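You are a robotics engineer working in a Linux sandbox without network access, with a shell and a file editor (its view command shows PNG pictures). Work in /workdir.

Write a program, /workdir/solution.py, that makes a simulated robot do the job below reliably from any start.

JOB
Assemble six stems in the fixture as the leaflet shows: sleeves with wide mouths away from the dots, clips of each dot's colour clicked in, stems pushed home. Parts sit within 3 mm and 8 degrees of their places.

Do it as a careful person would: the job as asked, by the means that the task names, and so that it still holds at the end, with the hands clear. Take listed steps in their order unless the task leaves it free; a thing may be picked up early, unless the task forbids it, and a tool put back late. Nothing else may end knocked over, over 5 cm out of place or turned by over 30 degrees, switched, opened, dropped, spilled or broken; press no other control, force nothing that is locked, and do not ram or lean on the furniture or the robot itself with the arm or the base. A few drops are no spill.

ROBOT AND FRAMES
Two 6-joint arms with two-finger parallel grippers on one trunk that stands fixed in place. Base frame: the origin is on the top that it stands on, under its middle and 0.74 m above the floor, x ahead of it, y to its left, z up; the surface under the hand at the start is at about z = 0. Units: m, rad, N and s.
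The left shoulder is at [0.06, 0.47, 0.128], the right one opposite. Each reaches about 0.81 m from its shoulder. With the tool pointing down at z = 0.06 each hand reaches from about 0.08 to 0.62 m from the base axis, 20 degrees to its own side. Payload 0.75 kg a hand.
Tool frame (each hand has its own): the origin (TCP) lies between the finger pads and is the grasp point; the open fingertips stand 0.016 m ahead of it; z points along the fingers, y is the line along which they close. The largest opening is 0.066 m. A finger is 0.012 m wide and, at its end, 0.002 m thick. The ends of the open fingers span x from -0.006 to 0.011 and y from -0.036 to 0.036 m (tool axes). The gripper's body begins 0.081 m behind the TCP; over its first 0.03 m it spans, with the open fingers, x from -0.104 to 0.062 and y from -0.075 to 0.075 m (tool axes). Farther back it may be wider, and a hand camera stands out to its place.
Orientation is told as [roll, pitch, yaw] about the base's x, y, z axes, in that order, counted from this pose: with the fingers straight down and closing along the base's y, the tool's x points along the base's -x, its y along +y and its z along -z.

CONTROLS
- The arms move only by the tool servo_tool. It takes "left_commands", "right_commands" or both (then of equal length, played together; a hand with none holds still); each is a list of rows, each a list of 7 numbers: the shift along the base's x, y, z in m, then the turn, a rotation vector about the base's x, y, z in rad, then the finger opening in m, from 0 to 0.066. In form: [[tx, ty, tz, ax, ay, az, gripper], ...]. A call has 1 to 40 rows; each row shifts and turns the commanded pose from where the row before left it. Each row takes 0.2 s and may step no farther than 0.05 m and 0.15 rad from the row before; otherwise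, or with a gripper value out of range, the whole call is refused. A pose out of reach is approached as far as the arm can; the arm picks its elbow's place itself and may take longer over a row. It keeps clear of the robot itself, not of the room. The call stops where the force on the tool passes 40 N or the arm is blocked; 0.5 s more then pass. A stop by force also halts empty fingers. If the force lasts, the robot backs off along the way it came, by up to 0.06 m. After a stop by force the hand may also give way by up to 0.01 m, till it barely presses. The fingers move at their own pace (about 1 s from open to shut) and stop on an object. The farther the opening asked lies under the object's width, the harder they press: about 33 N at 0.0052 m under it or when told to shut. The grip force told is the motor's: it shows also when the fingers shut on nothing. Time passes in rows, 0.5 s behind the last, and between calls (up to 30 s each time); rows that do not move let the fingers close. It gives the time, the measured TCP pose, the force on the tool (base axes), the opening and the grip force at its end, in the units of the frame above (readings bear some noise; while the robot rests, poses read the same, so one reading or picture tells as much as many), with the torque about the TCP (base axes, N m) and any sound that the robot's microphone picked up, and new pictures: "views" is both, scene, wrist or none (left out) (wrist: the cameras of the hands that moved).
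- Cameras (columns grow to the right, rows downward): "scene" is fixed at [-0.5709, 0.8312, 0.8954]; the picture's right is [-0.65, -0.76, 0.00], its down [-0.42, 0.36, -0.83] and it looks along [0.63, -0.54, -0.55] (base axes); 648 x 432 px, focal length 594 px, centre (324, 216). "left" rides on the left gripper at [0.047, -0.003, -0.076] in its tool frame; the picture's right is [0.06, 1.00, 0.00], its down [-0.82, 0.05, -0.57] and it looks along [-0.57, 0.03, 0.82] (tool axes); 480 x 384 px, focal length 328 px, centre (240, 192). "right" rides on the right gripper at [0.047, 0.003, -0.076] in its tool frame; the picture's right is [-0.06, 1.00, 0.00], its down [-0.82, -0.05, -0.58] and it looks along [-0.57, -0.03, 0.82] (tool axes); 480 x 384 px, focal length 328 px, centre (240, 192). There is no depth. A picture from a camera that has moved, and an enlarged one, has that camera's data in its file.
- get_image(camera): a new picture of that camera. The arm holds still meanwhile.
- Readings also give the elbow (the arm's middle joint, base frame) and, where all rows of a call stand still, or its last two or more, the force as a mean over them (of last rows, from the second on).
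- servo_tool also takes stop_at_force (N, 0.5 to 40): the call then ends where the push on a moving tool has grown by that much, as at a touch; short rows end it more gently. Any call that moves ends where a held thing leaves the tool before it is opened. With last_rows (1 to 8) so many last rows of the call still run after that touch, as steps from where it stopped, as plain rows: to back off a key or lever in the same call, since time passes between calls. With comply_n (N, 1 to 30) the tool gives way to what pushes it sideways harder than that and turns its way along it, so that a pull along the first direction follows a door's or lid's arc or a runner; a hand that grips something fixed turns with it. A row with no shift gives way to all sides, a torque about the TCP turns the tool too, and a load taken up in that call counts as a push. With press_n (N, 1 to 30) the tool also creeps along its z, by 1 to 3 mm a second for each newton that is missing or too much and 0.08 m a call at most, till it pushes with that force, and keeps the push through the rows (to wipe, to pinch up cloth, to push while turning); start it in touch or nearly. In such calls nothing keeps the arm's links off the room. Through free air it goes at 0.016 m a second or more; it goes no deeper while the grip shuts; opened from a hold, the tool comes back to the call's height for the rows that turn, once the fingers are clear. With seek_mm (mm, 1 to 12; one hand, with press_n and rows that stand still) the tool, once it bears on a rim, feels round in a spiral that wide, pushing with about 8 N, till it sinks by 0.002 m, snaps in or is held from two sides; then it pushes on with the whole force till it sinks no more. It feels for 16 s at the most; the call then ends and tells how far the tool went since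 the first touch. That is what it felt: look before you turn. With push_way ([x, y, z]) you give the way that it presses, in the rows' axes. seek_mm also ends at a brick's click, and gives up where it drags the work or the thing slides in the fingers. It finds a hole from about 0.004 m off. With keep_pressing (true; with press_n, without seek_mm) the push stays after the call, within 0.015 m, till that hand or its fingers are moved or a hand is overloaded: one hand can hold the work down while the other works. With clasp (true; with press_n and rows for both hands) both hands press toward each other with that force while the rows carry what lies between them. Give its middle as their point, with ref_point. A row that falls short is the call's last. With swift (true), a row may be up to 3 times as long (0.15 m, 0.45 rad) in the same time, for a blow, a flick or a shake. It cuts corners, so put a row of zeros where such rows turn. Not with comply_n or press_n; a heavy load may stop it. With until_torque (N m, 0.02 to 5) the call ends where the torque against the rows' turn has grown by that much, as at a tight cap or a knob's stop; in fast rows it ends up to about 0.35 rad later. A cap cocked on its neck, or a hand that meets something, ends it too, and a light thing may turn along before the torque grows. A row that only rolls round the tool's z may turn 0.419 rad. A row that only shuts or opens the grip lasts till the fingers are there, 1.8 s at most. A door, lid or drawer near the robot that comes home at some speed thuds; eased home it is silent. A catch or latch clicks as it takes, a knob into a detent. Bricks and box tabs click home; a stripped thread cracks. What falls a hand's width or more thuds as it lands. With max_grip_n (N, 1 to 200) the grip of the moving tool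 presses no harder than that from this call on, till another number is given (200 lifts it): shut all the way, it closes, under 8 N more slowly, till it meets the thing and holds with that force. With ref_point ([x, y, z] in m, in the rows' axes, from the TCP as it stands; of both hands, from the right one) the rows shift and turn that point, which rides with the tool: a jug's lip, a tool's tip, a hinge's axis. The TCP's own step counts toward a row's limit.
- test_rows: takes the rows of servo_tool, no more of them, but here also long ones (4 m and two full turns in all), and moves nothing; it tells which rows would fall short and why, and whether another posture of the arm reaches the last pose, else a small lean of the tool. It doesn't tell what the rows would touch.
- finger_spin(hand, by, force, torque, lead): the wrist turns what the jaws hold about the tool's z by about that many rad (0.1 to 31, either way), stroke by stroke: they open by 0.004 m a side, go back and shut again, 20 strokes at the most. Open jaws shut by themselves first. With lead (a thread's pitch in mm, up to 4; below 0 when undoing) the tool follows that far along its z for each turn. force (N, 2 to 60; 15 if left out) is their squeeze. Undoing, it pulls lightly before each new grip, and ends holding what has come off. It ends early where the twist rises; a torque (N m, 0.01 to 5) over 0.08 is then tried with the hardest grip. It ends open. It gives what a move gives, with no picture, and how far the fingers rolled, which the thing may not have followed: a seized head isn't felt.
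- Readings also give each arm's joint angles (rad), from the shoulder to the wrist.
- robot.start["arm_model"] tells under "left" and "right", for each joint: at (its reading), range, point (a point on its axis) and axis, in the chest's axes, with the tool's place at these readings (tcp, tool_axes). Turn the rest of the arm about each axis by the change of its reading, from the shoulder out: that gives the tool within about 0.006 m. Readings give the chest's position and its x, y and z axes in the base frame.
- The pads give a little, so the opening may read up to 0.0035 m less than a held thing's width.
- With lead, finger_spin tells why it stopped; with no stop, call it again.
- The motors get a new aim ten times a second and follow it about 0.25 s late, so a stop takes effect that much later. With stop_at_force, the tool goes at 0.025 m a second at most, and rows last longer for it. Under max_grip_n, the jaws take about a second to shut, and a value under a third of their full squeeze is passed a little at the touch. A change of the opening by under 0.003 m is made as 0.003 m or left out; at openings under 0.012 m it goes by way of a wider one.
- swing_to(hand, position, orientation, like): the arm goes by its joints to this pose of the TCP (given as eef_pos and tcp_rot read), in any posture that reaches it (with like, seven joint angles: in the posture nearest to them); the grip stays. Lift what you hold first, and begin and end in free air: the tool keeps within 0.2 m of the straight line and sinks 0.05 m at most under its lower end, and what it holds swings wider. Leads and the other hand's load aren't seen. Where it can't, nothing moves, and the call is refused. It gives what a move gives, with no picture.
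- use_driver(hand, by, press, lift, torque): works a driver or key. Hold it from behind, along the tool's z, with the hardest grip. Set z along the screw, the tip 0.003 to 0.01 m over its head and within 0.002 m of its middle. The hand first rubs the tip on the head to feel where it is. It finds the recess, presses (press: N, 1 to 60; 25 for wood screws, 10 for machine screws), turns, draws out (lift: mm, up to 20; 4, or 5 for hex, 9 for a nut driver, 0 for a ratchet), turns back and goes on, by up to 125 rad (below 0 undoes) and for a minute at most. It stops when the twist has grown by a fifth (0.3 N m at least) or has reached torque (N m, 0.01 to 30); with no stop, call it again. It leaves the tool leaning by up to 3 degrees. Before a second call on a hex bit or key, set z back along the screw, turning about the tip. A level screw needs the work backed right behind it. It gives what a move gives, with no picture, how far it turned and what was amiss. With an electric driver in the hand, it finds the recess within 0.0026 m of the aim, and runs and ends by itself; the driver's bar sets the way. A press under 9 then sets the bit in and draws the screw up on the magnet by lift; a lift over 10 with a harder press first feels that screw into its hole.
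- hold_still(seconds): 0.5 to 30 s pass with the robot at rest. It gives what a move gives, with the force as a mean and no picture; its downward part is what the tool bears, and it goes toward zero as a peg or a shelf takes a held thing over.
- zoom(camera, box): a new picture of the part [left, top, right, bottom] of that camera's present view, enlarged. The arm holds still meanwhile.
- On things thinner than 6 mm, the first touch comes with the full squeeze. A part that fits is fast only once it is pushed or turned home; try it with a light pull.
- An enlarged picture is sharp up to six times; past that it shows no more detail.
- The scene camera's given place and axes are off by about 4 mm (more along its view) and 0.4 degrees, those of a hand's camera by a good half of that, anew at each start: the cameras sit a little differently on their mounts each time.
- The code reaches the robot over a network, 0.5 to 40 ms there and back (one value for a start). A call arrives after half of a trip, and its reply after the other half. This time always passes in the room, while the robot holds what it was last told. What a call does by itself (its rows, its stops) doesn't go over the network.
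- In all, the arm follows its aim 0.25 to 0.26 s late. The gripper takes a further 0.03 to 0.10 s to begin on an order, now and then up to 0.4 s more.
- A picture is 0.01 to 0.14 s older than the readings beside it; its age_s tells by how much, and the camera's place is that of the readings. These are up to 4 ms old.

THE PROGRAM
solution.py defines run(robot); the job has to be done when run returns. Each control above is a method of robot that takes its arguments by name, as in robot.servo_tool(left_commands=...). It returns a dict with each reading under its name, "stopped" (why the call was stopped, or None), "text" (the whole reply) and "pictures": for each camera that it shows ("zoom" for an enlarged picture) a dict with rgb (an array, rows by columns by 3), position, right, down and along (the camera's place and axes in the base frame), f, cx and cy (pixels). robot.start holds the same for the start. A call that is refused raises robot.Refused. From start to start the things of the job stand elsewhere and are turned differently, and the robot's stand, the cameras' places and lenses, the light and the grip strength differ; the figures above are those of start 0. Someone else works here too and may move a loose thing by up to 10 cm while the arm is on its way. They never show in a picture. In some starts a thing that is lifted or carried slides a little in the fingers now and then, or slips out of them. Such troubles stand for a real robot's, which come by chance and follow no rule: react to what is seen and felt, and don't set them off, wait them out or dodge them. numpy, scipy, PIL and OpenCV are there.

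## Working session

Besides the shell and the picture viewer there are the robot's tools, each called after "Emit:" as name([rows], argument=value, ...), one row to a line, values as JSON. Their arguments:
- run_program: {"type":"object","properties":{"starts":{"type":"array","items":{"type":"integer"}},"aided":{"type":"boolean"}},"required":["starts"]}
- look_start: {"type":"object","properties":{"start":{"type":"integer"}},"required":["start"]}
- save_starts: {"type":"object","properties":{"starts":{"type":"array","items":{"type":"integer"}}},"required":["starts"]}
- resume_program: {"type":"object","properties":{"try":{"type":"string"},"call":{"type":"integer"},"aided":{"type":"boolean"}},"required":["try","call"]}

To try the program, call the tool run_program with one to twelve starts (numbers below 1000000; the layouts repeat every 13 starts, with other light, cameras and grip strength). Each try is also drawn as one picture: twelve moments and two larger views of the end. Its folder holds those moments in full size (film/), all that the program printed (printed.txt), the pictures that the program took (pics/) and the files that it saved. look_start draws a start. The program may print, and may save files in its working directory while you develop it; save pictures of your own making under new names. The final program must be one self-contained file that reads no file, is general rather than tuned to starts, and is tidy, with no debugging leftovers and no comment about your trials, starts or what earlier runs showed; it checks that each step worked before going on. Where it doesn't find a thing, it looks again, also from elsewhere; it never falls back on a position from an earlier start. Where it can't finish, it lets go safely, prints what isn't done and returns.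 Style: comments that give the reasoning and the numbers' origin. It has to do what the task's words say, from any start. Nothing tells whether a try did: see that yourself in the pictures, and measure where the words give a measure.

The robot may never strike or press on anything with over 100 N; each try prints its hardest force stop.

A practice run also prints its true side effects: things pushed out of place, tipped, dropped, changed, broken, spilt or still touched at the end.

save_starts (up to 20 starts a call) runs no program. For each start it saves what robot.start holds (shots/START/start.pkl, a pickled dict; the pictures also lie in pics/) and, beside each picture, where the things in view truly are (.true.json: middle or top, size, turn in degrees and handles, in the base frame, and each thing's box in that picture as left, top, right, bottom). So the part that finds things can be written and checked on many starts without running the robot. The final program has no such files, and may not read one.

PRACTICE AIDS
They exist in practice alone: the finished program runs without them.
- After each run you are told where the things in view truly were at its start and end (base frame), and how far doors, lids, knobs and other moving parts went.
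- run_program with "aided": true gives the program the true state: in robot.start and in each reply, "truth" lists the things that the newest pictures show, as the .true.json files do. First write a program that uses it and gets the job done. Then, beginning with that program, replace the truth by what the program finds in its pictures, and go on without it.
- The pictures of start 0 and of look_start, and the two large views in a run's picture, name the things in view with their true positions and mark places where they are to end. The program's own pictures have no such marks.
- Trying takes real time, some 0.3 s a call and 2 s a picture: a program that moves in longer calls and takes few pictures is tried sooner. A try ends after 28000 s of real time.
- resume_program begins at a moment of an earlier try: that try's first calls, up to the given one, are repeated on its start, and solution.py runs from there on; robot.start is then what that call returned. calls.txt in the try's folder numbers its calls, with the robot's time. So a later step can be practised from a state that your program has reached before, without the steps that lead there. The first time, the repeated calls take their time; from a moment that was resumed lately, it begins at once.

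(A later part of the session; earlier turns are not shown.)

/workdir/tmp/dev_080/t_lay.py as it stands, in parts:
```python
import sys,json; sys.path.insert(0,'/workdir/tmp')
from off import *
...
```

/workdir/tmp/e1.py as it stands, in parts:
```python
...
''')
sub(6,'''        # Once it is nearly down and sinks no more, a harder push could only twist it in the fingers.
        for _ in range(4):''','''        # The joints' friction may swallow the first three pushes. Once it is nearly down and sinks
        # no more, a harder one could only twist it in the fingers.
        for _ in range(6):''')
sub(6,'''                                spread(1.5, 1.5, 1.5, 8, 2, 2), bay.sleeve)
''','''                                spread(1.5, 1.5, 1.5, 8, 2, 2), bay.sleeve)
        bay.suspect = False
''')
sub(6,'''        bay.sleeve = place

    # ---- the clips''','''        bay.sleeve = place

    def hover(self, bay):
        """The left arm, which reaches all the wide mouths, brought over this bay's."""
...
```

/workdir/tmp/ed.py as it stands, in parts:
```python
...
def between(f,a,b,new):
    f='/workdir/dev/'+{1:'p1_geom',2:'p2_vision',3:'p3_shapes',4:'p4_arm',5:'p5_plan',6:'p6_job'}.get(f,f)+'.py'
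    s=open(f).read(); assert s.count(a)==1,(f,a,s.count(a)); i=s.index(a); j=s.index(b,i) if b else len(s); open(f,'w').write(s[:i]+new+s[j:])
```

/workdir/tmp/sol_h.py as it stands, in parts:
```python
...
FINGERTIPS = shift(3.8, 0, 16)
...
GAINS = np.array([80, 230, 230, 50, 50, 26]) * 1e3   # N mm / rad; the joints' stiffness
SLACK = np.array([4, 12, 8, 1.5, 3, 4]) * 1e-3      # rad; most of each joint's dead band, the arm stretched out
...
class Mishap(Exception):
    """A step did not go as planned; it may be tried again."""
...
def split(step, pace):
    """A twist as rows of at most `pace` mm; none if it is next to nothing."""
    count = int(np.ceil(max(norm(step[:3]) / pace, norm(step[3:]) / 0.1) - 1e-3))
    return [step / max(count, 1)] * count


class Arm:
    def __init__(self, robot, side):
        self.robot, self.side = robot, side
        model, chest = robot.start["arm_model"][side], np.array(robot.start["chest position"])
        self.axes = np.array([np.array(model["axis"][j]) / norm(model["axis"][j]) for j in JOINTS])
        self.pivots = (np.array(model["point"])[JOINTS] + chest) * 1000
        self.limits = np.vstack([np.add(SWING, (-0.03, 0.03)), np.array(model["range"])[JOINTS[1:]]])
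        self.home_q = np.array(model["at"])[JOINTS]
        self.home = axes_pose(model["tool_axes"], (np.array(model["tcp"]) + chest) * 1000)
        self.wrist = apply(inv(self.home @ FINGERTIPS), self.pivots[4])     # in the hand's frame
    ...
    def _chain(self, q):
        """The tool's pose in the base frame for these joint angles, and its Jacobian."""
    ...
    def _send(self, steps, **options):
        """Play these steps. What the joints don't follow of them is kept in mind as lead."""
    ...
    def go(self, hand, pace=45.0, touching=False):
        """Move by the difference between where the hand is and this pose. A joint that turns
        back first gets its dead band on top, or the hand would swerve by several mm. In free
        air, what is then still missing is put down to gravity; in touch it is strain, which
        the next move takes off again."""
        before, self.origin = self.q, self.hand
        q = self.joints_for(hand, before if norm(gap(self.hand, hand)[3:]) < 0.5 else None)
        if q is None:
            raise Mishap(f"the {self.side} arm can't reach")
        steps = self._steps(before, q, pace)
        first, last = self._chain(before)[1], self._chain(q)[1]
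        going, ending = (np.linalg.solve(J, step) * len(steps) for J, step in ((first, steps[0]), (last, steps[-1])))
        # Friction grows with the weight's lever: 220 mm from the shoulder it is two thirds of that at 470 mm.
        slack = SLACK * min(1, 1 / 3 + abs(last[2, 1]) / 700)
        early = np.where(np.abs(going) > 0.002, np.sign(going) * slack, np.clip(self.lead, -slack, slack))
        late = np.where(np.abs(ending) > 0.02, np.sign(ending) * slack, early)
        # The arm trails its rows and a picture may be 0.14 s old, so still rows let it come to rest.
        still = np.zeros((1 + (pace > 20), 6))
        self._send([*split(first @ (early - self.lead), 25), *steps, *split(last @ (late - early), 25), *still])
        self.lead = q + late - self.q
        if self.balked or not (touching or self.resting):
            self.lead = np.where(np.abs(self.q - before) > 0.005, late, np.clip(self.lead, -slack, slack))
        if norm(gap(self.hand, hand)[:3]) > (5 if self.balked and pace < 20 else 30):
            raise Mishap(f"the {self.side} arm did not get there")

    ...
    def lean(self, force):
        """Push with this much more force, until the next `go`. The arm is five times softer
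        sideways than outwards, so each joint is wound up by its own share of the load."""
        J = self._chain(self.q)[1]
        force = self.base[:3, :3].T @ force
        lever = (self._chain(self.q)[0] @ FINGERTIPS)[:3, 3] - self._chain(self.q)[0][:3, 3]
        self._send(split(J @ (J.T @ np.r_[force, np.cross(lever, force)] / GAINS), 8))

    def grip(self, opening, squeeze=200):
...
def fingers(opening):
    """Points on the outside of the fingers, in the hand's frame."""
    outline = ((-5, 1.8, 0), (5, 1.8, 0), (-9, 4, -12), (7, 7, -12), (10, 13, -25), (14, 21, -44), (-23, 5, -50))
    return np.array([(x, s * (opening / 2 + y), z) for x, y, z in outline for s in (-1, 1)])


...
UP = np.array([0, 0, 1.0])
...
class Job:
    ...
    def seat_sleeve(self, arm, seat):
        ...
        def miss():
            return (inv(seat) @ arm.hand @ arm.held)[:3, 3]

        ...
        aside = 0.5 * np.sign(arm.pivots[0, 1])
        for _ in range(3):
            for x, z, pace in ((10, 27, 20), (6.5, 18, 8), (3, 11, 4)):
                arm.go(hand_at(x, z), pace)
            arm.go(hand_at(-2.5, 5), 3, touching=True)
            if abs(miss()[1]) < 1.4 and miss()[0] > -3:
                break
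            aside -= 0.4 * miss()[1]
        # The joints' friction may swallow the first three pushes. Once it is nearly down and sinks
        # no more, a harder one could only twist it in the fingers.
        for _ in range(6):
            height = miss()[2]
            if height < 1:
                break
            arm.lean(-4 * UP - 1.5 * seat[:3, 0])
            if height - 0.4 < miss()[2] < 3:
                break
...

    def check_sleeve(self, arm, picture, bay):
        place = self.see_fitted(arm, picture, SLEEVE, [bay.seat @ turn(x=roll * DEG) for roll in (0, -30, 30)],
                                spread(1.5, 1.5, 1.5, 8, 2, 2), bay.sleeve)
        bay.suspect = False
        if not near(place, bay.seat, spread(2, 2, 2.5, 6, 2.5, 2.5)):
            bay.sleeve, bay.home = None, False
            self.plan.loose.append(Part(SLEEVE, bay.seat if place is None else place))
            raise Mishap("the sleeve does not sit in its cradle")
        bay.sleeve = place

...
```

```bash
cd /workdir; cat dev/p5_plan.py
```

```text
# ----------------------------------------------------------------------------- planning

CRUISE = 90.0       # fingertips in transit: 30 mm over the filled fixture, for load and sag
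DROOP = 0.2         # a stem can tip in the fingers by 11 degrees, which is 30 mm at its far end
OWN_SIDE = 590.0    # the table's half width; a wall or other furniture stands beyond
FAR_SIDE = 320.0    # the other arm waits beyond this

# The outside of the hand is a cross: the fingers' rail, a bracket ahead and the camera behind.
BODY = np.array([(x, y, z) for x in (-30, 25) for y in (-75, -38, 0, 38, 75) for z in (-90, -115)]
                + [(x, y, z) for x, z in ((-108, -105), (-108, -150), (-70, -105), (58, -97)) for y in (-24, 24)]
                + [(x, y, z) for x in (-30, 30) for y in (-35, 35) for z in (-180, -235)], float)


class Kind(namedtuple("Kind", "name shape length width rests opening gripped depth spots ends pitches spare_spots slants")):
    """The size is that of a part's patch of colour, `rests` are the poses in which it can lie on
    a floor (upright first), `gripped` is what the fingers read on it. They take it at one of the
    `spots` along it, their lowest corner `depth` under its axis, at one of the `pitches`. Just
    to move it, any of the `spare_spots` and `slants` (roll and skew, either way) will do."""

    def fits(self, width):
        return abs(width - self.gripped) < 2


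# The hand's pose is in the part's `frame`. Only a square grasp serves for fitting.
Grasp = namedtuple("Grasp", "cost hand opening square")
NO_GRASP = Grasp(np.inf, None, None, False)


def rests(*poses):
    return [shift(z=height) @ turn(z=yaw * DEG) @ turn(roll * DEG, pitch * DEG) for height, roll, pitch, yaw in poses]


# A sleeve is taken between its lugs. It can also lie on a lug, or on its pocket.
SLEEVE = Kind("sleeve", sleeve_shape(), 96, 20,
              rests((SLEEVE_AXIS, 0, 0, 0), (SLEEVE_AXIS, 180, 0, 0),
                    *((z, s * roll, 0, 0) for z, roll in ((13.2, 42), (17, 90), (13.2, 138)) for s in (-1, 1))),
              42, 28.1, 6.0, (1.6,), (0, 180), (0, -8, 8, -16, 16, -23, 23, -30, 30), (1.6, -34, 41),
              ((0, 0), (10, 0), (18, 0), (36, 0), (45, 0), (0, 25), (10, 25)))
# A clip is taken as low as the pocket's rails allow. It can lie on any of its sides.
CLIPS = {colour: Kind(colour + " clip", clip_shape(colour), 16, 10,
                      rests((CLIP_MIDDLE, 0, 0, 0), (4, 180, 0, 0), (5.4, 90, 0, 0), (5.4, -90, 0, 0),
                            (8.5, 0, -90, 0), (8.5, 0, 90, 0)),
                      24, 10.3, 2.0, (0,), (0, 180), SLEEVE.pitches, (0,), ((0, 0), (10, 0), (20, 0), (0, 90)))
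         for colour in ("red", "green", "blue")}
# A stem is taken behind its middle, leaning back, so that the camera sees the tip ahead.
STEM = Kind("stem", stem_shape(), 210, 7, rests((STEM_AXIS, 0, 0, 0)),
            26, 8.0, 4.0, (-50, -30, -12), (0,), (-12, -18, -9, -6, -24), (-12, -55, 35, 85), ((0, 0), (10, 0), (20, 0)))

# The normals of the flats that the pads line up with: every 45 degrees round a part, and its ends.
FLATS = np.array([(0, np.cos(a), np.sin(a)) for a in np.arange(8) * 45 * DEG] + [(1, 0, 0), (-1, 0, 0)])


class Part:
    """A part rests on a level floor at this height, or, if that is None, is perched anyhow."""

    def __init__(self, kind, place, floor=None, score=1.0):
        self.kind, self.floor, self.score = kind, floor, score
        self.handled, self.looks = False, 0
        self.put(place)

    def put(self, place):
        self.rest = max(self.kind.rests, key=lambda rest: round(rest[2, :3] @ place[2, :3], 6))
        self.ground = level(place @ inv(self.rest), self.floor)
        self.pose = place if self.floor is None else self.ground @ self.rest
        # Grasps are planned in a level frame at its middle, but follow a long perched part's slant.
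        self.frame = pose(self.ground[:3, :3], self.pose[:3, 3])
        if self.floor is None and not self.small and place[2, 2] > np.cos(35 * DEG):
            self.rest, self.frame, self.ground = self.kind.rests[0], place, place @ inv(self.kind.rests[0])

    @property
    def upright(self):
        return self.rest is self.kind.rests[0]

    @property
    def shape(self):
        return ROD if self.kind is STEM and self.floor is None else self.kind.shape

    @property
    def small(self):
        return self.kind.length < 30

    @property
    def block(self):
        half = np.array([self.kind.length / 2 + 3, 0.7 * self.kind.width, 0.65 * self.kind.width])
        return self.pose, -half, half


def fingers(opening):
    """Points on the outside of the fingers, in the hand's frame."""
    outline = ((-5, 1.8, 0), (5, 1.8, 0), (-9, 4, -12), (7, 7, -12), (10, 13, -25), (14, 21, -44), (-23, 5, -50))
    return np.array([(x, s * (opening / 2 + y), z) for x, y, z in outline for s in (-1, 1)])


def clearance(points, blocks):
    """How far each point is from the nearest of these blocks: (pose, low corner, high corner)."""
    gaps = [np.full(len(points), np.inf)]
    for place, low, high in blocks:
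        p = apply(inv(place), points)
        gaps.append(np.maximum(low - p, p - high).max(1))
    return np.min(gaps, 0)


def underside(arm, droop):
    """Points under the arm's load in the hand's frame, were it to hang down from the pads at this slope."""
    if not arm.load:
        return []
    kind, pads = arm.load.kind, inv(arm.held)[0, 3]
    return [apply(arm.held, [(x, side * 0.7 * kind.width, -0.6 * kind.width - droop * abs(x - pads))
                             for x in np.linspace(-0.53, 0.53, 7) * kind.length for side in (-1, 1)])]


def raised(hand, z):
    """The hand drawn back along its fingers up to this height."""
    return hand @ shift(z=max(z - hand[2, 3], 0) / hand[2, 2])


def grasp_pose(spot, end, pitch, depth, roll=0):
    """The hand in the part's frame. The fingertips are 10 mm wide, so a corner dips with
    pitch; they are set so that the slanting pads stay centred on the spot."""
    slant = np.sin(pitch * DEG)
    return (shift(spot) @ turn(x=roll * DEG) @ turn(z=end * DEG)
            @ hand_pose(-(2 + 1.5 * depth) * slant, 0, 5 * abs(slant) - depth, 0, pitch * DEG))


def pinched(held):
    """Where a part ends up in the hand's frame once the pads have closed on it."""
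    flat = FLATS[np.argmax(FLATS @ held[1, :3])]
    axis = np.cross(flat, held[1, :3])
    spot = shift(inv(held)[0, 3])
    held = held @ spot @ turn(*axis * np.arcsin(norm(axis)) / (norm(axis) + 1e-9))
    return shift(y=-held[1, 3]) @ held @ inv(spot)


def landing(kind, held):
    """The most upright rest in which a part held like this can be laid down with level
    jaws (off slanting ones it rolls), and with the hand's body off the table."""
    def merit(rest):
        hand = rest @ inv(held)
        return rest[2, 2] - 10 * max(abs(hand[2, 1]) - 0.3, 0) - max(10 - apply(hand, BODY)[:, 2].min(), 0) / 5
    return max(kind.rests, key=merit)


def makeshifts(kind):
    """Grasps that will do to move a part: anywhere along it, slanting, or shallow."""
    grasps = []
    slants = {(a * roll, b * skew) for roll, skew in kind.slants for a, b in product((-1, 1), repeat=2)}
    for spot, end, pitch, (roll, skew), loss in product(kind.spare_spots, (0, 180), (0, -15, 15, -30, 28, -45),
                                                        sorted(slants), (0, 0.1, 0.2, 0.3, 0.37)):
        # Slanting pads lever a clip about more readily than a long part.
        cost = abs(spot) / 25 + abs(pitch) / 12 + abs(roll) / (3 if kind.length < 30 else 6) + abs(skew) / 8 + 20 * loss
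        # Rolled, the lower finger is in the way of going deep, the more so the wider they open.
        grasps.append(Grasp(cost, grasp_pose(spot, end + skew, pitch, kind.depth - loss * kind.width, roll),
                            (kind.gripped + 8 if roll else kind.opening) + min(abs(skew) / 3, 9), False))
    return grasps


def lug_grasps(part):
    """Far behind an arm's swing a sleeve is reached only with the hand nearly level, and then no
    finger gets under it. But the pair of lugs on its near side can be pinched lengthwise."""
    lugs = apply(inv(part.frame) @ part.pose, [(19.25, side * 14.5, 0) for side in (-1, 1)])
    return [Grasp(2 - pitch / 8 + abs(skew) / 3, hand_pose(x, y, z - 2, (skew - np.sign(y) * 90) * DEG, pitch * DEG), 24, False)
            for (x, y, z), pitch, skew in product(lugs, (-42, -48, -54, -58), (0, -12, 12))
            if part.kind is SLEEVE and abs(y) > 9 and z > -1]


def rightings(part):
    """Grasps after which a tumbled part can be laid down more upright than it is."""
    if part.small:
        # The hand's body lets it pitch from -52 to 38 degrees: just a quarter turn. The
        # clip's closed sides are a better hold than its ends.
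        hands = [turn(z=end * DEG) @ hand_pose(pitch=pitch * DEG) @ shift(z=-1.2)
                 for end in range(0, 360, 90) for pitch in (-52, 38)]
        grasps = [Grasp(2 * abs(hand[:3, 1] @ part.rest[:3, 0]), hand, 28, False) for hand in hands]
    else:
        # From 33 degrees the pads turn a sleeve on to its next flat.
        grasps = [Grasp(abs(pitch) / 12, grasp_pose(1.6, end, pitch, 2, roll), 36, False)
                  for end in (0, 180) for pitch in (0, -15, 15) for roll in (-33, 33)]
    return [grasp for grasp in grasps
            if landing(part.kind, pinched(inv(part.frame @ grasp.hand) @ part.pose))[2, 2] > part.rest[2, 2] + 0.1]


class Planner:
    """Chooses grasps, viewpoints and routes that the arms can reach without touching anything."""

    def __init__(self, arms):
        self.arms = arms
        # Upright cylinders in the base frame (centre, radius, top): the mast, which leans back,
        # and the arms' feet, with the margin that the controls keep round them, and turrets.
        self.columns = [((x, 0), radius, top)
                        for x, radius, top in ((-10, 50, 65), (-10, 34, 135), (-25, 30, 250), (-70, 50, 2000))]
        self.columns += [(arm.pivots[0, :2], radius, top) for arm in arms for radius, top in ((116, 76), (55, 170))]
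        self.room = []                      # blocks: the leaflet and the wall
        self.bench, self.rack = [], []      # the fixture and the clips' rack, where the fingers work
        self.loose = []                     # parts seen lying about

    def distances(self, arm, points, bench=True):
        """How far each of these points in the world is from the nearest fixed thing."""
        p, outwards = apply(inv(arm.base), points), points[:, 1] * np.sign(arm.pivots[0, 1])
        blocks = self.room + (self.bench + self.rack if bench else [])
        gaps = [OWN_SIDE - outwards, FAR_SIDE + outwards, clearance(points, blocks)]
        gaps += [np.maximum(np.hypot(*(p[:, :2] - centre).T) - radius, p[:, 2] - top) for centre, radius, top in self.columns]
        return np.min(gaps, 0)

    def neighbours(self, part):
        return self.bench + self.rack + [other.block for other in self.loose if other is not part]

    def strain(self, arm, hand, q, load=(), working=False):
        """A cost for one pose: 0 if easy, growing near obstacles and the ends of the joints'
        ranges, infinite if unsafe. `load` holds points of a carried part in the hand's frame."""
        if q is None or not SWING[0] < q[0] < SWING[1] or not 0.5 < q[2] < 2.8 or abs(q[5]) > 2.93 or arm.cramped(q):
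            return np.inf
        body, tips = apply(hand, BODY), apply(hand, np.vstack([fingers(44), *load]))
        room = min(self.distances(arm, body).min(), body[:, 2].min() - 4,
                   clearance(body, [part.block for part in self.loose]).min(),
                   self.distances(arm, tips, not working).min(),
                   (self.distances(arm, arm.forearm(q)) - GIRTH).min())
        if room < 6:
            return np.inf
        return (max(0, 25 - room) / 5 + 60 * max(0, q[0] - SWING[1] + 0.06) + 35 * max(0, 1.0 - q[2]) ** 2
                + 5 * max(0, abs(q[5]) - 2.6))

    def cost(self, arm, hands, working=True):
        """The worst strain among these poses. What has failed before had better be done otherwise."""
        worst = 0.0
        for hand in hands:
            failures = sum(near(hand, bad, spread(40, 40, 100, 5, 5, 15)) for bad in arm.bad_poses)
            worst = max(worst, self.strain(arm, hand, arm.joints_for(hand), working=working) + 3 * failures)
            if worst == np.inf:
                break
        return worst

    def easiest(self, arm, hands):
        """The first of these poses that is easy, else the least hard."""
        return min(hands, key=lambda hand: max(self.cost(arm, [hand]), 3))

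    def above(self, arm, hand):
        """Where the approach to this pose begins. That is at cruising height, but lower
        where the arm would be at full stretch or would lean back against the wall."""
        heights = [z for z in (55, 72, CRUISE) if z > hand[2, 3] + 28] or [max(hand[2, 3], CRUISE)]
        costs = [self.cost(arm, [raised(hand, z)], False) + (CRUISE - z) / 12 for z in heights]
        return raised(hand, heights[np.argmin(costs)])

    def way_out(self, arm):
        """Above the hand; an arm at full stretch has to draw in a little to get there."""
        over = self.above(arm, arm.hand)
        inward = (apply(arm.base, arm.pivots[0]) - over[:3, 3]) * (1, 1, 0)
        return over if arm.joints_for(over) is not None else shift(*inward / 20) @ over

    def approach(self, arm, hand):
        """The cost of coming down to this pose."""
        if self.cost(arm, [hand]) == np.inf:
            return np.inf
        over = self.above(arm, hand)
        return self.cost(arm, [hand, over]) + (CRUISE - over[2, 3]) / 12

    def holds(self, kind, places):
        """For each arm, the square grasps with which it can hold a part at all these places and
        see its front end (25 of the 30 degrees in view), each with what it costs more than its best."""
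        holds = {}
        for arm in self.arms:
            grasps = []
            for spot, end, pitch in product(kind.spots, kind.ends, kind.pitches):
                hand = grasp_pose(spot, end, pitch, kind.depth)
                tip = apply(inv(hand @ arm.mount), (kind.length / 2 * np.cos(end * DEG), 0, 0))
                if tip[1] < tip[2] * np.tan(25 * DEG):
                    cost = (abs(pitch - kind.pitches[0]) + abs(spot - kind.spots[0])) / 8
                    grasps.append(Grasp(cost + self.cost(arm, [place @ hand for place in places]), hand, kind.opening, True))
            least = min(grasp.cost for grasp in grasps)
            holds[arm] = [grasp._replace(cost=grasp.cost - least) for grasp in grasps if grasp.cost < np.inf]
        return holds

    def grasp(self, part, grasps, limit=np.inf):
        """The best of these grasps (listed by arm) for a part as it lies, and its arm."""
        best, chosen = NO_GRASP, None
        for grasp, arm in sorted(((grasp, arm) for arm in grasps for grasp in grasps[arm]), key=lambda pair: pair[0].cost):
            if grasp.cost >= min(best.cost, limit):
                break
            hand = part.frame @ grasp.hand
            if part.floor is None:
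                # A perched part has to be taken anyhow, but if possible not where the fingers would shut on a post.
                jaws = np.vstack([fingers(opening) for opening in np.linspace(part.kind.gripped, grasp.opening, 5)])
                cost = grasp.cost + 10 * (clearance(apply(hand, jaws), [(np.eye(4), *box) for box in FIXTURE.boxes]).min() < 0)
            else:
                # The fingers come down wide open, so that the camera sees past them, until 30 mm short.
                stages = (grasp.opening, 0), (grasp.opening, 12), (66, 30)
                tips = apply(hand, np.vstack([fingers(opening) - (0, 0, back) for opening, back in stages]))
                free = tips[:, 2].min() > part.floor - 1 and clearance(tips, self.neighbours(part)).min() > 1.8
                cost = grasp.cost if free else np.inf
            if cost < min(best.cost, limit):
                cost += self.approach(arm, hand)
            if cost < min(best.cost, limit):
                best, chosen = grasp._replace(cost=cost), arm
        return best, chosen

    def useful_grasp(self, part, holds, limit):
        """One of the holds for an upright part, else a grasp that rights it."""
        if part.upright and part.shape is not ROD:
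            return self.grasp(part, holds, limit)
        return self.grasp(part, dict.fromkeys(self.arms, rightings(part) if part.floor is not None else []), limit + 3)

    def handy_spot(self, arm, holds):
        """The arm's load as it would lie in the nearest free place where it can be put down and
        (unless `holds` is None) taken up again with ease. None if there is none."""
        kind = arm.load.kind
        rest = landing(kind, arm.held)
        here = level(arm.hand @ arm.held @ inv(rest), 0)
        outline = list(product(np.linspace(-0.55, 0.55, 12) * kind.length, (-kind.width, 0, kind.width), [0]))
        moves = product(range(-420, 421, 35), range(-420, 421, 35), range(-150, 181, 30))
        for x, y, yaw in sorted(moves, key=lambda move: np.hypot(move[0], move[1]) + abs(move[2])):
            part = Part(kind, shift(x, y) @ here @ turn(z=yaw * DEG) @ rest, 0)
            points, hand = apply(part.frame, outline), part.pose @ inv(arm.held)
            if (min(self.distances(arm, points).min(), clearance(points, self.neighbours(part)).min()) > 20
                    and clearance(apply(hand, fingers(kind.opening)), self.neighbours(part)).min() > 5
                    and apply(inv(arm.base), points)[:, 0].min() > 0 and self.approach(arm, hand) < 6
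                    and (holds is None or self.useful_grasp(part, holds, 3)[1])):
                return part
        return None

    def viewpoint(self, arm, point, distance, yaws=range(0, 360, 30)):
        """A hand pose from which the camera looks at this point, as steeply as may be, or None."""
        best = (np.inf, None)
        for pitch in (15, 0, -15):
            for yaw in yaws:
                hand = hand_pose(0, 0, 0, yaw * DEG, pitch * DEG)
                hand = shift(*(point - apply(hand @ arm.mount, (0, 0, distance)))) @ hand
                q = arm.joints_for(hand)
                cost = self.strain(arm, hand, q)
                if cost < np.inf:
                    best = min(best, (cost + (15 - pitch) / 10 + norm(q - arm.q) / 2, hand), key=lambda item: item[0])
        return best[1]

    def route(self, arm, goal):
        """Hand poses that lead to a goal in free air: up if need be, then straight across if that is
        free, else by way of one pose, either higher still or in the open in front of the arm's base."""
        start, load = arm.hand, underside(arm, 0)
        if start[2, 3] < 50 or self.strain(arm, start, arm.q, load) == np.inf:
            start = self.way_out(arm)

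        def berth(hand):
            return clearance(apply(hand, np.vstack([BODY, fingers(66), *load])), self.room).min()

        def free(a, b, hanging, margin, leeway=0):
            return all(q is not None and (self.strain(arm, hand, q, hanging) < np.inf and berth(hand) > margin
                                          or norm(gap(hand, goal)[:3]) < 1 or norm(gap(hand, a)[:3]) < leeway)
                       for hand, q in arm.along(a, b))

        inward = -np.sign(arm.pivots[0, 1])
        vias = [arm.base @ shift(*arm.pivots[0, :2]) @ turn(z=inward * swing * DEG) @ hand_pose(radius, 0, z, yaw * DEG)
                for swing, radius, z, yaw in product((15, 35, 55, 70), (260, 340, 420), (CRUISE, 180), range(-150, 151, 50))]
        vias += [shift(z=30) @ start] if arm.load else []
        vias.sort(key=lambda via: sum(norm(d[:3]) + 60 * norm(d[3:]) for d in (gap(start, via), gap(via, goal))))
        # Where it can be had, a load gets room to tip, and the leaflet, which slides at a touch, a wide
        # berth. Out of a tight spot the first 100 mm can't be free, but they lead towards the open.
        wide = min(35, berth(start), berth(goal)) - 5
        for hanging, margin, leeway in ((underside(arm, DROOP), wide, 0), (load, wide, 0), (load, 0, 0), (load, 0, 100)):
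            if free(start, goal, hanging, margin):
                return [start, goal]
            for via in vias:
                if (self.strain(arm, via, arm.joints_for(via), hanging) < np.inf
                        and free(start, via, hanging, margin, leeway) and free(via, goal, hanging, margin)):
                    return [start, via, goal]
        raise Mishap(f"the {arm.side} arm finds no free way")
```

```bash
cd /workdir; cat > tmp/e4.py <<'E'
import sys; sys.path.insert(0,'/workdir/tmp'); from ed import *
sub(4, '''class Arm:
    def __init__''', '''def dead_bands(J):
    """For the posture with this Jacobian. Friction grows with the weight's lever: 220 mm from
    the shoulder it is two thirds of that at 470 mm."""
    return SLACK * min(1, 1 / 3 + abs(J[2, 1]) / 700)


class Arm:
    def __init__''')
sub(4, '''        # Friction grows with the weight's lever: 220 mm from the shoulder it is two thirds of that at 470 mm.
        slack = SLACK * min(1, 1 / 3 + abs(last[2, 1]) / 700)
''', '''        slack = dead_bands(last)
''')
sub(4, '''        J = self._chain(self.q)[1]
        force = self.base[:3, :3].T @ force
        lever = (self._chain(self.q)[0] @ FINGERTIPS)[:3, 3] - self._chain(self.q)[0][:3, 3]
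        self._send(split(J @ (J.T @ np.r_[force, np.cross(lever, force)] / GAINS), 8))
''', '''        tool, J = self._chain(self.q)
        force = self.base[:3, :3].T @ force
        lever = (tool @ FINGERTIPS)[:3, 3] - tool[:3, 3]
        wind = J.T @ np.r_[force, np.cross(lever, force)] / GAINS
        if force[2] < -1:
            # A shoulder that has been lifting must cross its dead band, or the elbow alone would push, and sideways.
            wind[1] += max(dead_bands(J)[1] - self.lead[1], 0)
        self._send(split(J @ wind, 8))
''')
between(6, '''        # The joints' friction may swallow''', '''    def check_sleeve''', '''        # Once it is nearly down and sinks no more, a harder push could only twist it in the fingers.
        for _ in range(4):
            height = miss()[2]
            if height < 1:
                break
            arm.lean(-4 * UP - 1.5 * seat[:3, 0])
            if height - 0.4 < miss()[2] < 3:
                break
        # With its wide end on top of the stops, its middle stays 3.5 mm high.
        if miss()[2] > (2.5 if miss()[0] < -2.5 else 4):
            raise Mishap("the sleeve is caught on the posts")

''')
E
python3 tmp/e4.py; for p in "314 1833" "316 1491"; do set -- $p; echo == $1; sed -n "$(($2-62)),$(($2+2))p" runs/080_start$1/log.txt | cut -c1-200 | tail -52; done
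```

```text
== 314
[465 770s]   go (-107.7,-276.8,48.0|0.0,0.0,89.7) off [ 0.  -0.7 -1. ]
[466 770s]    match clip pic466 score 0.73 n 94 d [-0.3  0.   0.1 -0.1 -0.  -0.4] wh 1.00 m 0.319 0.05s
[466 770s]   located (-107.7,-276.5,20.0|-0.1,-0.0,-90.7) score 0.73 hand (-107.6,-277.6,47.0|0.1,0.1,89.3)
[467 772s]   r 4 [ -1.1   1.7 -12.9] g24  -> [ 206.2 -270.8   49.8] F [1.8, 0.5, 2.8] w24.4 
[467 772s]   go (-107.7,-276.5,34.0|0.0,0.0,89.3) off [ 0.9 -0.3 -0.1]
[468 773s]   r 2 [-0.9  0.2 -6.9] g24  -> [ 205.2 -271.1   43.5] F [1.7, 0.4, 3.0] w24.4 
[468 773s]   go (-107.7,-276.5,27.0|0.0,0.0,89.3) off [-0.1 -0.5  0.6]
[469 774s]   r 4 [ 0.1  0.4 -9.5] g24  -> [ 205.3 -269.5   33.2] F [0.6, -0.1, 1.9] w24.4 
[469 774s]   go (-107.7,-276.5,18.0|0.0,0.0,89.3) off [-0.   1.2 -0.8]
[470 776s]   r 1 [0. 0. 0.] g0 {'max_grip_n': 8} -> [ 205.1 -270.1   32. ] F [1.9, 2.1, 0.5] w10.5 
[471 777s]   r 4 [ 2.8  3.8 21.5] g0  -> [ 204.3 -270.    48.4] F [0.5, 0.6, -3.9] w10.5 
[471 777s]   go (-107.9,-276.0,32.0|-0.0,0.2,89.4) off [-0.8 -0.1  0.5]
[472 778s]   r 4 [ 1.4 -0.5 22.4] g0  -> [ 205.4 -270.1   70.5] F [-0.8, 0.2, -4.7] w10.5 
[472 778s]   go (-107.7,-276.5,55.0|0.0,0.0,89.3) off [ 0.1  0.2 -0.2]
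[473 781s]   r 10 [135.2 232.   27.1] g0  -> [344.9 -38.5  96. ] F [-4.7, -8.7, -0.8] w10.5 
[473 781s]   go (28.4,-45.5,86.5|-1.2,0.2,90.0) off [ 2.8 -0.1 -5.8]
[474 781s]    match fix pic474 score 0.84 n 368 d [ 0.1  0.  -0.1  0.   0.  -0. ] wh 0.46 m 257 0.80s
[474 781s]   located (0.0,0.0,0.0|0.0,0.0,0.0) score 0.84 hand (31.2,-45.6,80.8|-0.6,0.8,90.0)
[474 781s]    match sleeve pic474 score 0.72 n 169 d [ 0.4  0.  -0.2  0.  -0.4 -0. ] wh 0.55 m 87.7 0.12s
[474 781s]   located (24.2,0.2,43.0|1.2,-0.4,-90.0) score 0.72 hand (31.2,-45.6,80.8|-0.6,0.7,90.0)
[475 783s]   r 5 [ -7.2  43.5 -11.6] g0  -> [336.4   5.4  83.2] F [-6.3, -11.2, -1.8] w10.5 
[475 783s]   go (24.0,-2.2,69.4|-1.2,0.6,90.0) off [-1.2  0.2 -1.3]
[476 784s]   r 3 [ 3.9 -3.5  2.7] g0  -> [337.9   6.2  75.5] F [6.0, 13.3, 0.3] w10.5 
[476 784s]   go (24.0,-2.2,62.4|-1.2,0.6,90.0) off [ 0.3  1.3 -2. ]
[477 784s]    match clip pic477 score 0.71 n 60 d [ 0.8 -0.4 -0.9  0.5  1.4  0.3] wh 0.64 m 0.305 0.05s
[477 784s]   held (-0.6,0.0,4.0|-0.0,0.2,180.0) -> (-1.4,0.4,3.1|0.6,1.6,-179.7)
[477 784s]    match sleeve pic477 score 0.65 n 158 d [ 0.2 -0.  -0.2 -0.4 -0.4 -0.1] wh 0.52 m 66.3 0.11s
[477 784s]   located (24.2,0.1,42.9|0.9,-0.7,-90.1) score 0.65 hand (24.3,-0.8,60.6|-1.4,0.3,89.8)
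[478 786s]   r 3 [ 0.9  0.3 -9.9] g0  -> [338.2   5.7  75.9] F [-6.3, -10.6, -1.9] w10.5 
[478 786s]   go (24.5,-1.9,59.2|-1.0,1.2,89.6) off [0.  0.3 1.8]
[479 787s]   r 3 [-1.2 -2.3 -7.6] g0  -> [338.    4.7  71.1] F [-0.9, -2.6, 1.0] w10.5 
[479 787s]   go (24.5,-1.9,58.2|-1.0,1.2,89.6) off [-0.2 -0.8 -1.9]
[480 788s]   r 3 [0.2 0.8 0. ] g0  -> [337.7   4.7  70.1] F [-5.7, -10.5, -0.8] w10.5 
[480 788s]   go (24.5,-1.9,56.3|-1.0,1.3,89.6) off [-0.6 -0.8 -1. ]
[481 789s]   r 3 [1.7 2.9 7.7] g0  -> [338.9   6.9  75.5] F [-6.2, -12.1, -0.7] w10.5 
[481 789s]   go (24.5,-1.9,58.2|-0.9,1.3,89.6) off [0.7 1.4 2.4]
[482 790s]   r 2 [-0.7 -1.3 -0. ] g0  -> [339.3   7.4  75.2] F [3.4, 5.2, 1.7] w10.5 
[482 790s]   go (24.5,-1.9,60.6|-0.9,1.5,89.6) off [ 1.1  2.  -0.3]
[483 791s]   r 5 [ -2.3  -4.1 -14.7] g0  -> [338.    4.3  69.3] F [-2.1, -4.8, 4.3] w10.5 
[483 791s]   go (24.5,-1.9,51.7|-0.8,1.5,89.6) off [-0.2 -1.1  2.7]
[484 792s]   r 1 [-0.7  1.3 11.6] g0  -> [337.8   4.1  69.5] F [0.0, 0.3, 0.7] w10.5 
[485 793s]   r 1 [0. 0. 0.] g24 {'max_grip_n': 200} -> [337.3   3.4  68.1] F [6.5, 11.6, 2.4] w24.6 
[486 794s]   r 3 [-0.2  0.8 20.8] g24  -> [335.9   1.5  79.2] F [-0.1, -0.5, -3.8] w24.4 
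[486 794s]   go (23.4,-3.6,67.2|-1.0,1.4,89.5) off [-1.3 -2.6 -2.8]
[487 794s]    match sleeve pic487 score 0.58 n 273 d [ 0.8 -0.5  0.4  0.8  0.4 -0.6] wh 0.81 m 89 0.32s
[487 794s]   located (23.9,-0.4,43.0|1.7,-0.3,-90.6) score 0.58 hand (22.2,-5.8,64.0|-0.6,2.3,89.5)
[487 794s]    match clip pic487 score 0.74 n 90 d [-0.4 -3.7 -0.1 19.1 -1.4 -1.7] wh 1.00 m 0.00832 0.14s
[487 794s]    match clip pic487 score 0.70 n 93 d [-0.6  2.9  0.2 -3.9  2.7 -0.7] wh 1.00 m 0.00921 0.10s
[487 794s]   located (20.8,-3.9,56.4|-5.7,3.0,88.5) score 0.70 hand (22.4,-5.8,64.0|-0.6,2.3,89.5)
[487 794s] MISHAP the clip has not clicked in
[488 796s]   r 3 [-0.2  1.3 26. ] g24  -> [337.3   4.4 111.7] F [-2.0, -4.7, -3.9] w24.4 
[488 796s]   go (22.2,-4.8,90.0|-0.6,2.3,89.5) off [1.6 1.7 6.4]
== 316
[370 621s]   located (-24.4,0.1,44.3|1.6,0.8,-89.1) score 0.68 hand (-21.3,-38.0,85.0|-0.9,8.2,91.0)
[371 623s]   r 4 [ -4.1  33.2 -12.5] g0  -> [282.7  13.3  86.8] F [-3.9, -11.0, -1.1] w10.6 
[371 623s]   go (-24.7,-4.8,72.2|-1.6,7.5,90.7) off [-0.7 -0.1 -1.2]
[372 624s]   r 3 [ -0.2  -2.1 -10.4] g0  -> [283.6  13.3  80.5] F [0.0, -0.3, 3.0] w10.6 
[372 624s]   go (-24.7,-4.8,65.2|-1.6,7.5,90.7) off [ 0.3 -0.2 -0.6]
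[373 624s]    match clip pic373 score 0.63 n 53 d [-0.  -0.3  0.2  0.6  0.3 -0.1] wh 0.57 m 0.0868 0.15s
[373 624s]   held (1.3,-0.0,2.7|-0.0,8.3,180.0) -> (1.3,0.3,2.9|0.5,8.6,179.9)
[373 624s]    match sleeve pic373 score 0.56 n 162 d [-0.1 -0.2  0.6 -0.2 -0.2  0.1] wh 0.57 m 49.7 0.29s
[373 624s]   located (-24.5,0.1,44.4|1.4,0.7,-89.1) score 0.56 hand (-24.3,-5.0,64.1|-1.7,7.6,90.9)
[374 625s]   r 2 [-0.1 -0.1 -3. ] g0  -> [283.5  13.3  77.1] F [0.2, 0.6, 1.2] w10.6 
[374 625s]   go (-24.4,-5.1,61.1|-1.7,7.6,91.0) off [ 0.   0.1 -0.4]
[375 627s]   r 4 [-0.1 -0.2 -7.8] g0  -> [284.   13.6  72.9] F [2.6, 6.0, 10.8] w10.6 
[375 627s]   go (-24.4,-5.1,53.6|-1.7,7.6,91.0) off [0.6 0.4 2.8]
[376 627s]   r 1 [ 1.9  1.8 11.7] g0  -> [284.1  13.5  73.2] F [-0.4, -3.2, 0.0] w10.6 
[377 628s]   r 1 [0. 0. 0.] g24 {'max_grip_n': 200} -> [284.8  12.9  73.7] F [-0.9, -3.1, -0.9] w23.8 
[378 629s]   r 3 [-0.7  3.4 16.8] g24  -> [284.4  15.   87.2] F [-2.2, -5.8, -2.5] w23.8 
[378 629s]   go (-23.5,-3.6,71.1|-2.1,7.5,90.6) off [ 0.1  0.3 -0.3]
[379 629s]    match sleeve pic379 score 0.50 n 275 d [ 1.   0.1 -0.3 -4.4 -0.1 -0.4] wh 0.81 m 67.1 0.16s
[379 629s]   located (-24.5,-0.6,44.4|-3.1,0.6,-89.4) score 0.50 hand (-23.4,-3.0,71.0|-2.2,7.3,90.5)
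[379 629s]    match clip pic379 score 0.54 n 90 d [ 1.2  0.1 -0.1 -5.7 -3.3 -0.7] wh 1.00 m 0.0042 0.04s
[379 629s]    match clip pic379 score 0.56 n 96 d [-2.3  0.1 -0.1 -1.2  2.4 -0.7] wh 1.00 m 0.00136 0.11s
[379 629s]   located (-23.7,-4.8,57.6|-8.8,-2.7,-89.8) score 0.54 hand (-23.4,-3.0,71.0|-2.2,7.3,90.5)
[380 631s]   r 1 [0. 0. 0.] g0 {'max_grip_n': 200} -> [284.1  15.   87.5] F [-2.3, -3.5, -1.7] w0.0 
[381 632s]   r 4 [  3.4 -10.2  -2.5] g0  -> [284.7   8.8  81.3] F [3.8, 12.1, -0.9] w0.0 
[381 632s]   go (-23.1,-9.6,66.7|-2.2,7.3,90.5) off [-0.2  0.4 -1.5]
[382 634s]   r 4 [ -0.3  -1.4 -17.2] g0  -> [284.7   8.7  76.8] F [2.3, 7.4, 7.3] w0.0 
[382 634s]   go (-23.1,-9.6,60.7|-1.9,7.7,90.5) off [-0.2  0.3  0. ]
[383 634s]   r 1 [-0.9 -1.1 -6.3] g0  -> [284.7   8.7  76.7] F [1.3, 3.6, 6.9] w0.0 
[383 634s]   lean [-0. -0. -4.] (-23.3,-9.3,60.7|-1.9,7.5,90.4)
[384 635s]   r 1 [-0.9 -1.1 -6.3] g0  -> [284.6   8.7  76.5] F [1.5, 5.1, 13.1] w0.0 
[384 635s]   lean [-0. -0. -4.] (-23.3,-9.3,60.4|-1.9,7.5,90.4)
[385 636s]   r 1 [-0.9 -1.2 -6.3] g0  -> [284.6   8.7  76.3] F [-0.6, 0.6, 16.1] w0.0 
[385 636s]   lean [-0. -0. -4.] (-23.4,-9.2,60.2|-1.8,7.3,90.5)
[386 636s]   r 1 [-0.9 -1.2 -6.3] g0  -> [284.5   8.7  76.3] F [0.4, 5.4, 21.5] w0.0 
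[386 636s]   lean [-0. -0. -4.] (-23.5,-9.2,60.2|-1.8,7.3,90.5)
[387 637s]   r 1 [-0.9 -1.2 -6.3] g0  -> [284.4   8.6  76.1] F [-2.4, -5.6, 21.4] w0.0 
[387 637s]   lean [-0. -0. -4.] (-23.6,-9.3,60.0|-1.6,7.3,90.7)
[388 638s]   r 1 [-0.9 -1.2 -6.3] g0  -> [284.4   8.7  76. ] F [-1.9, -4.5, 26.9] w0.0 
[388 638s]   lean [-0. -0. -4.] (-23.6,-9.2,59.9|-1.6,7.3,90.7)
[389 639s]   r 1 [-0.9 -1.2 -6.3] g0  -> [284.3   8.8  75.9] F [1.1, 4.2, 35.2] w0.0 
[389 639s]   lean [-0. -0. -4.] (-23.7,-9.1,59.8|-1.6,7.3,90.7)
[390 640s]   r 6 [ 6.8 12.6 85.6] g0  -> [285.3   9.7 101.9] F [0.3, 0.5, -3.7] w0.0 
[390 640s]   go (-23.7,-9.1,84.8|-1.6,7.3,90.7) off [0.9 0.9 1.1]
[391 642s]   r 1 [0. 0. 0.] g24 {'max_grip_n': 200} -> [285.3   9.3 103.6] F [-0.5, -0.5, -4.0] w24.1 
[392 642s]    match sleeve pic392 score 0.53 n 290 d [ 0.2  0.4 -0.5  0.1 -0.2 -1.1] wh 0.84 m 79.8 0.18s
[392 642s]   located (-24.2,-0.7,44.3|-3.0,0.5,-90.4) score 0.53 hand (-23.0,-8.6,88.0|-1.6,7.4,90.7)
[392 642s]    match clip pic392 score 0.56 n 92 d [ 0.5 -0.2 -0.3  4.1 -2.7  5.9] wh 1.00 m 0.0282 0.14s
[392 642s]    match clip pic392 score 0.54 n 96 d [-4.   0.6 -0.2 -2.   7.7 -9.6] wh 1.00 m 0.00125 0.09s
[392 642s]   located (-23.7,-4.2,57.5|1.1,-2.1,-84.5) score 0.56 hand (-23.0,-8.6,88.2|-1.6,7.4,90.7)
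[392 642s] MISHAP the clip has not clicked in
[393 643s]   r 3 [0.1 0.5 3.6] g24  -> [285.5  10.5 109.5] F [-1.5, -2.8, -3.8] w24.1 
[393 643s]   go (-23.0,-8.4,90.0|-1.6,7.4,90.7) off [0.3 1.  4. ]
```

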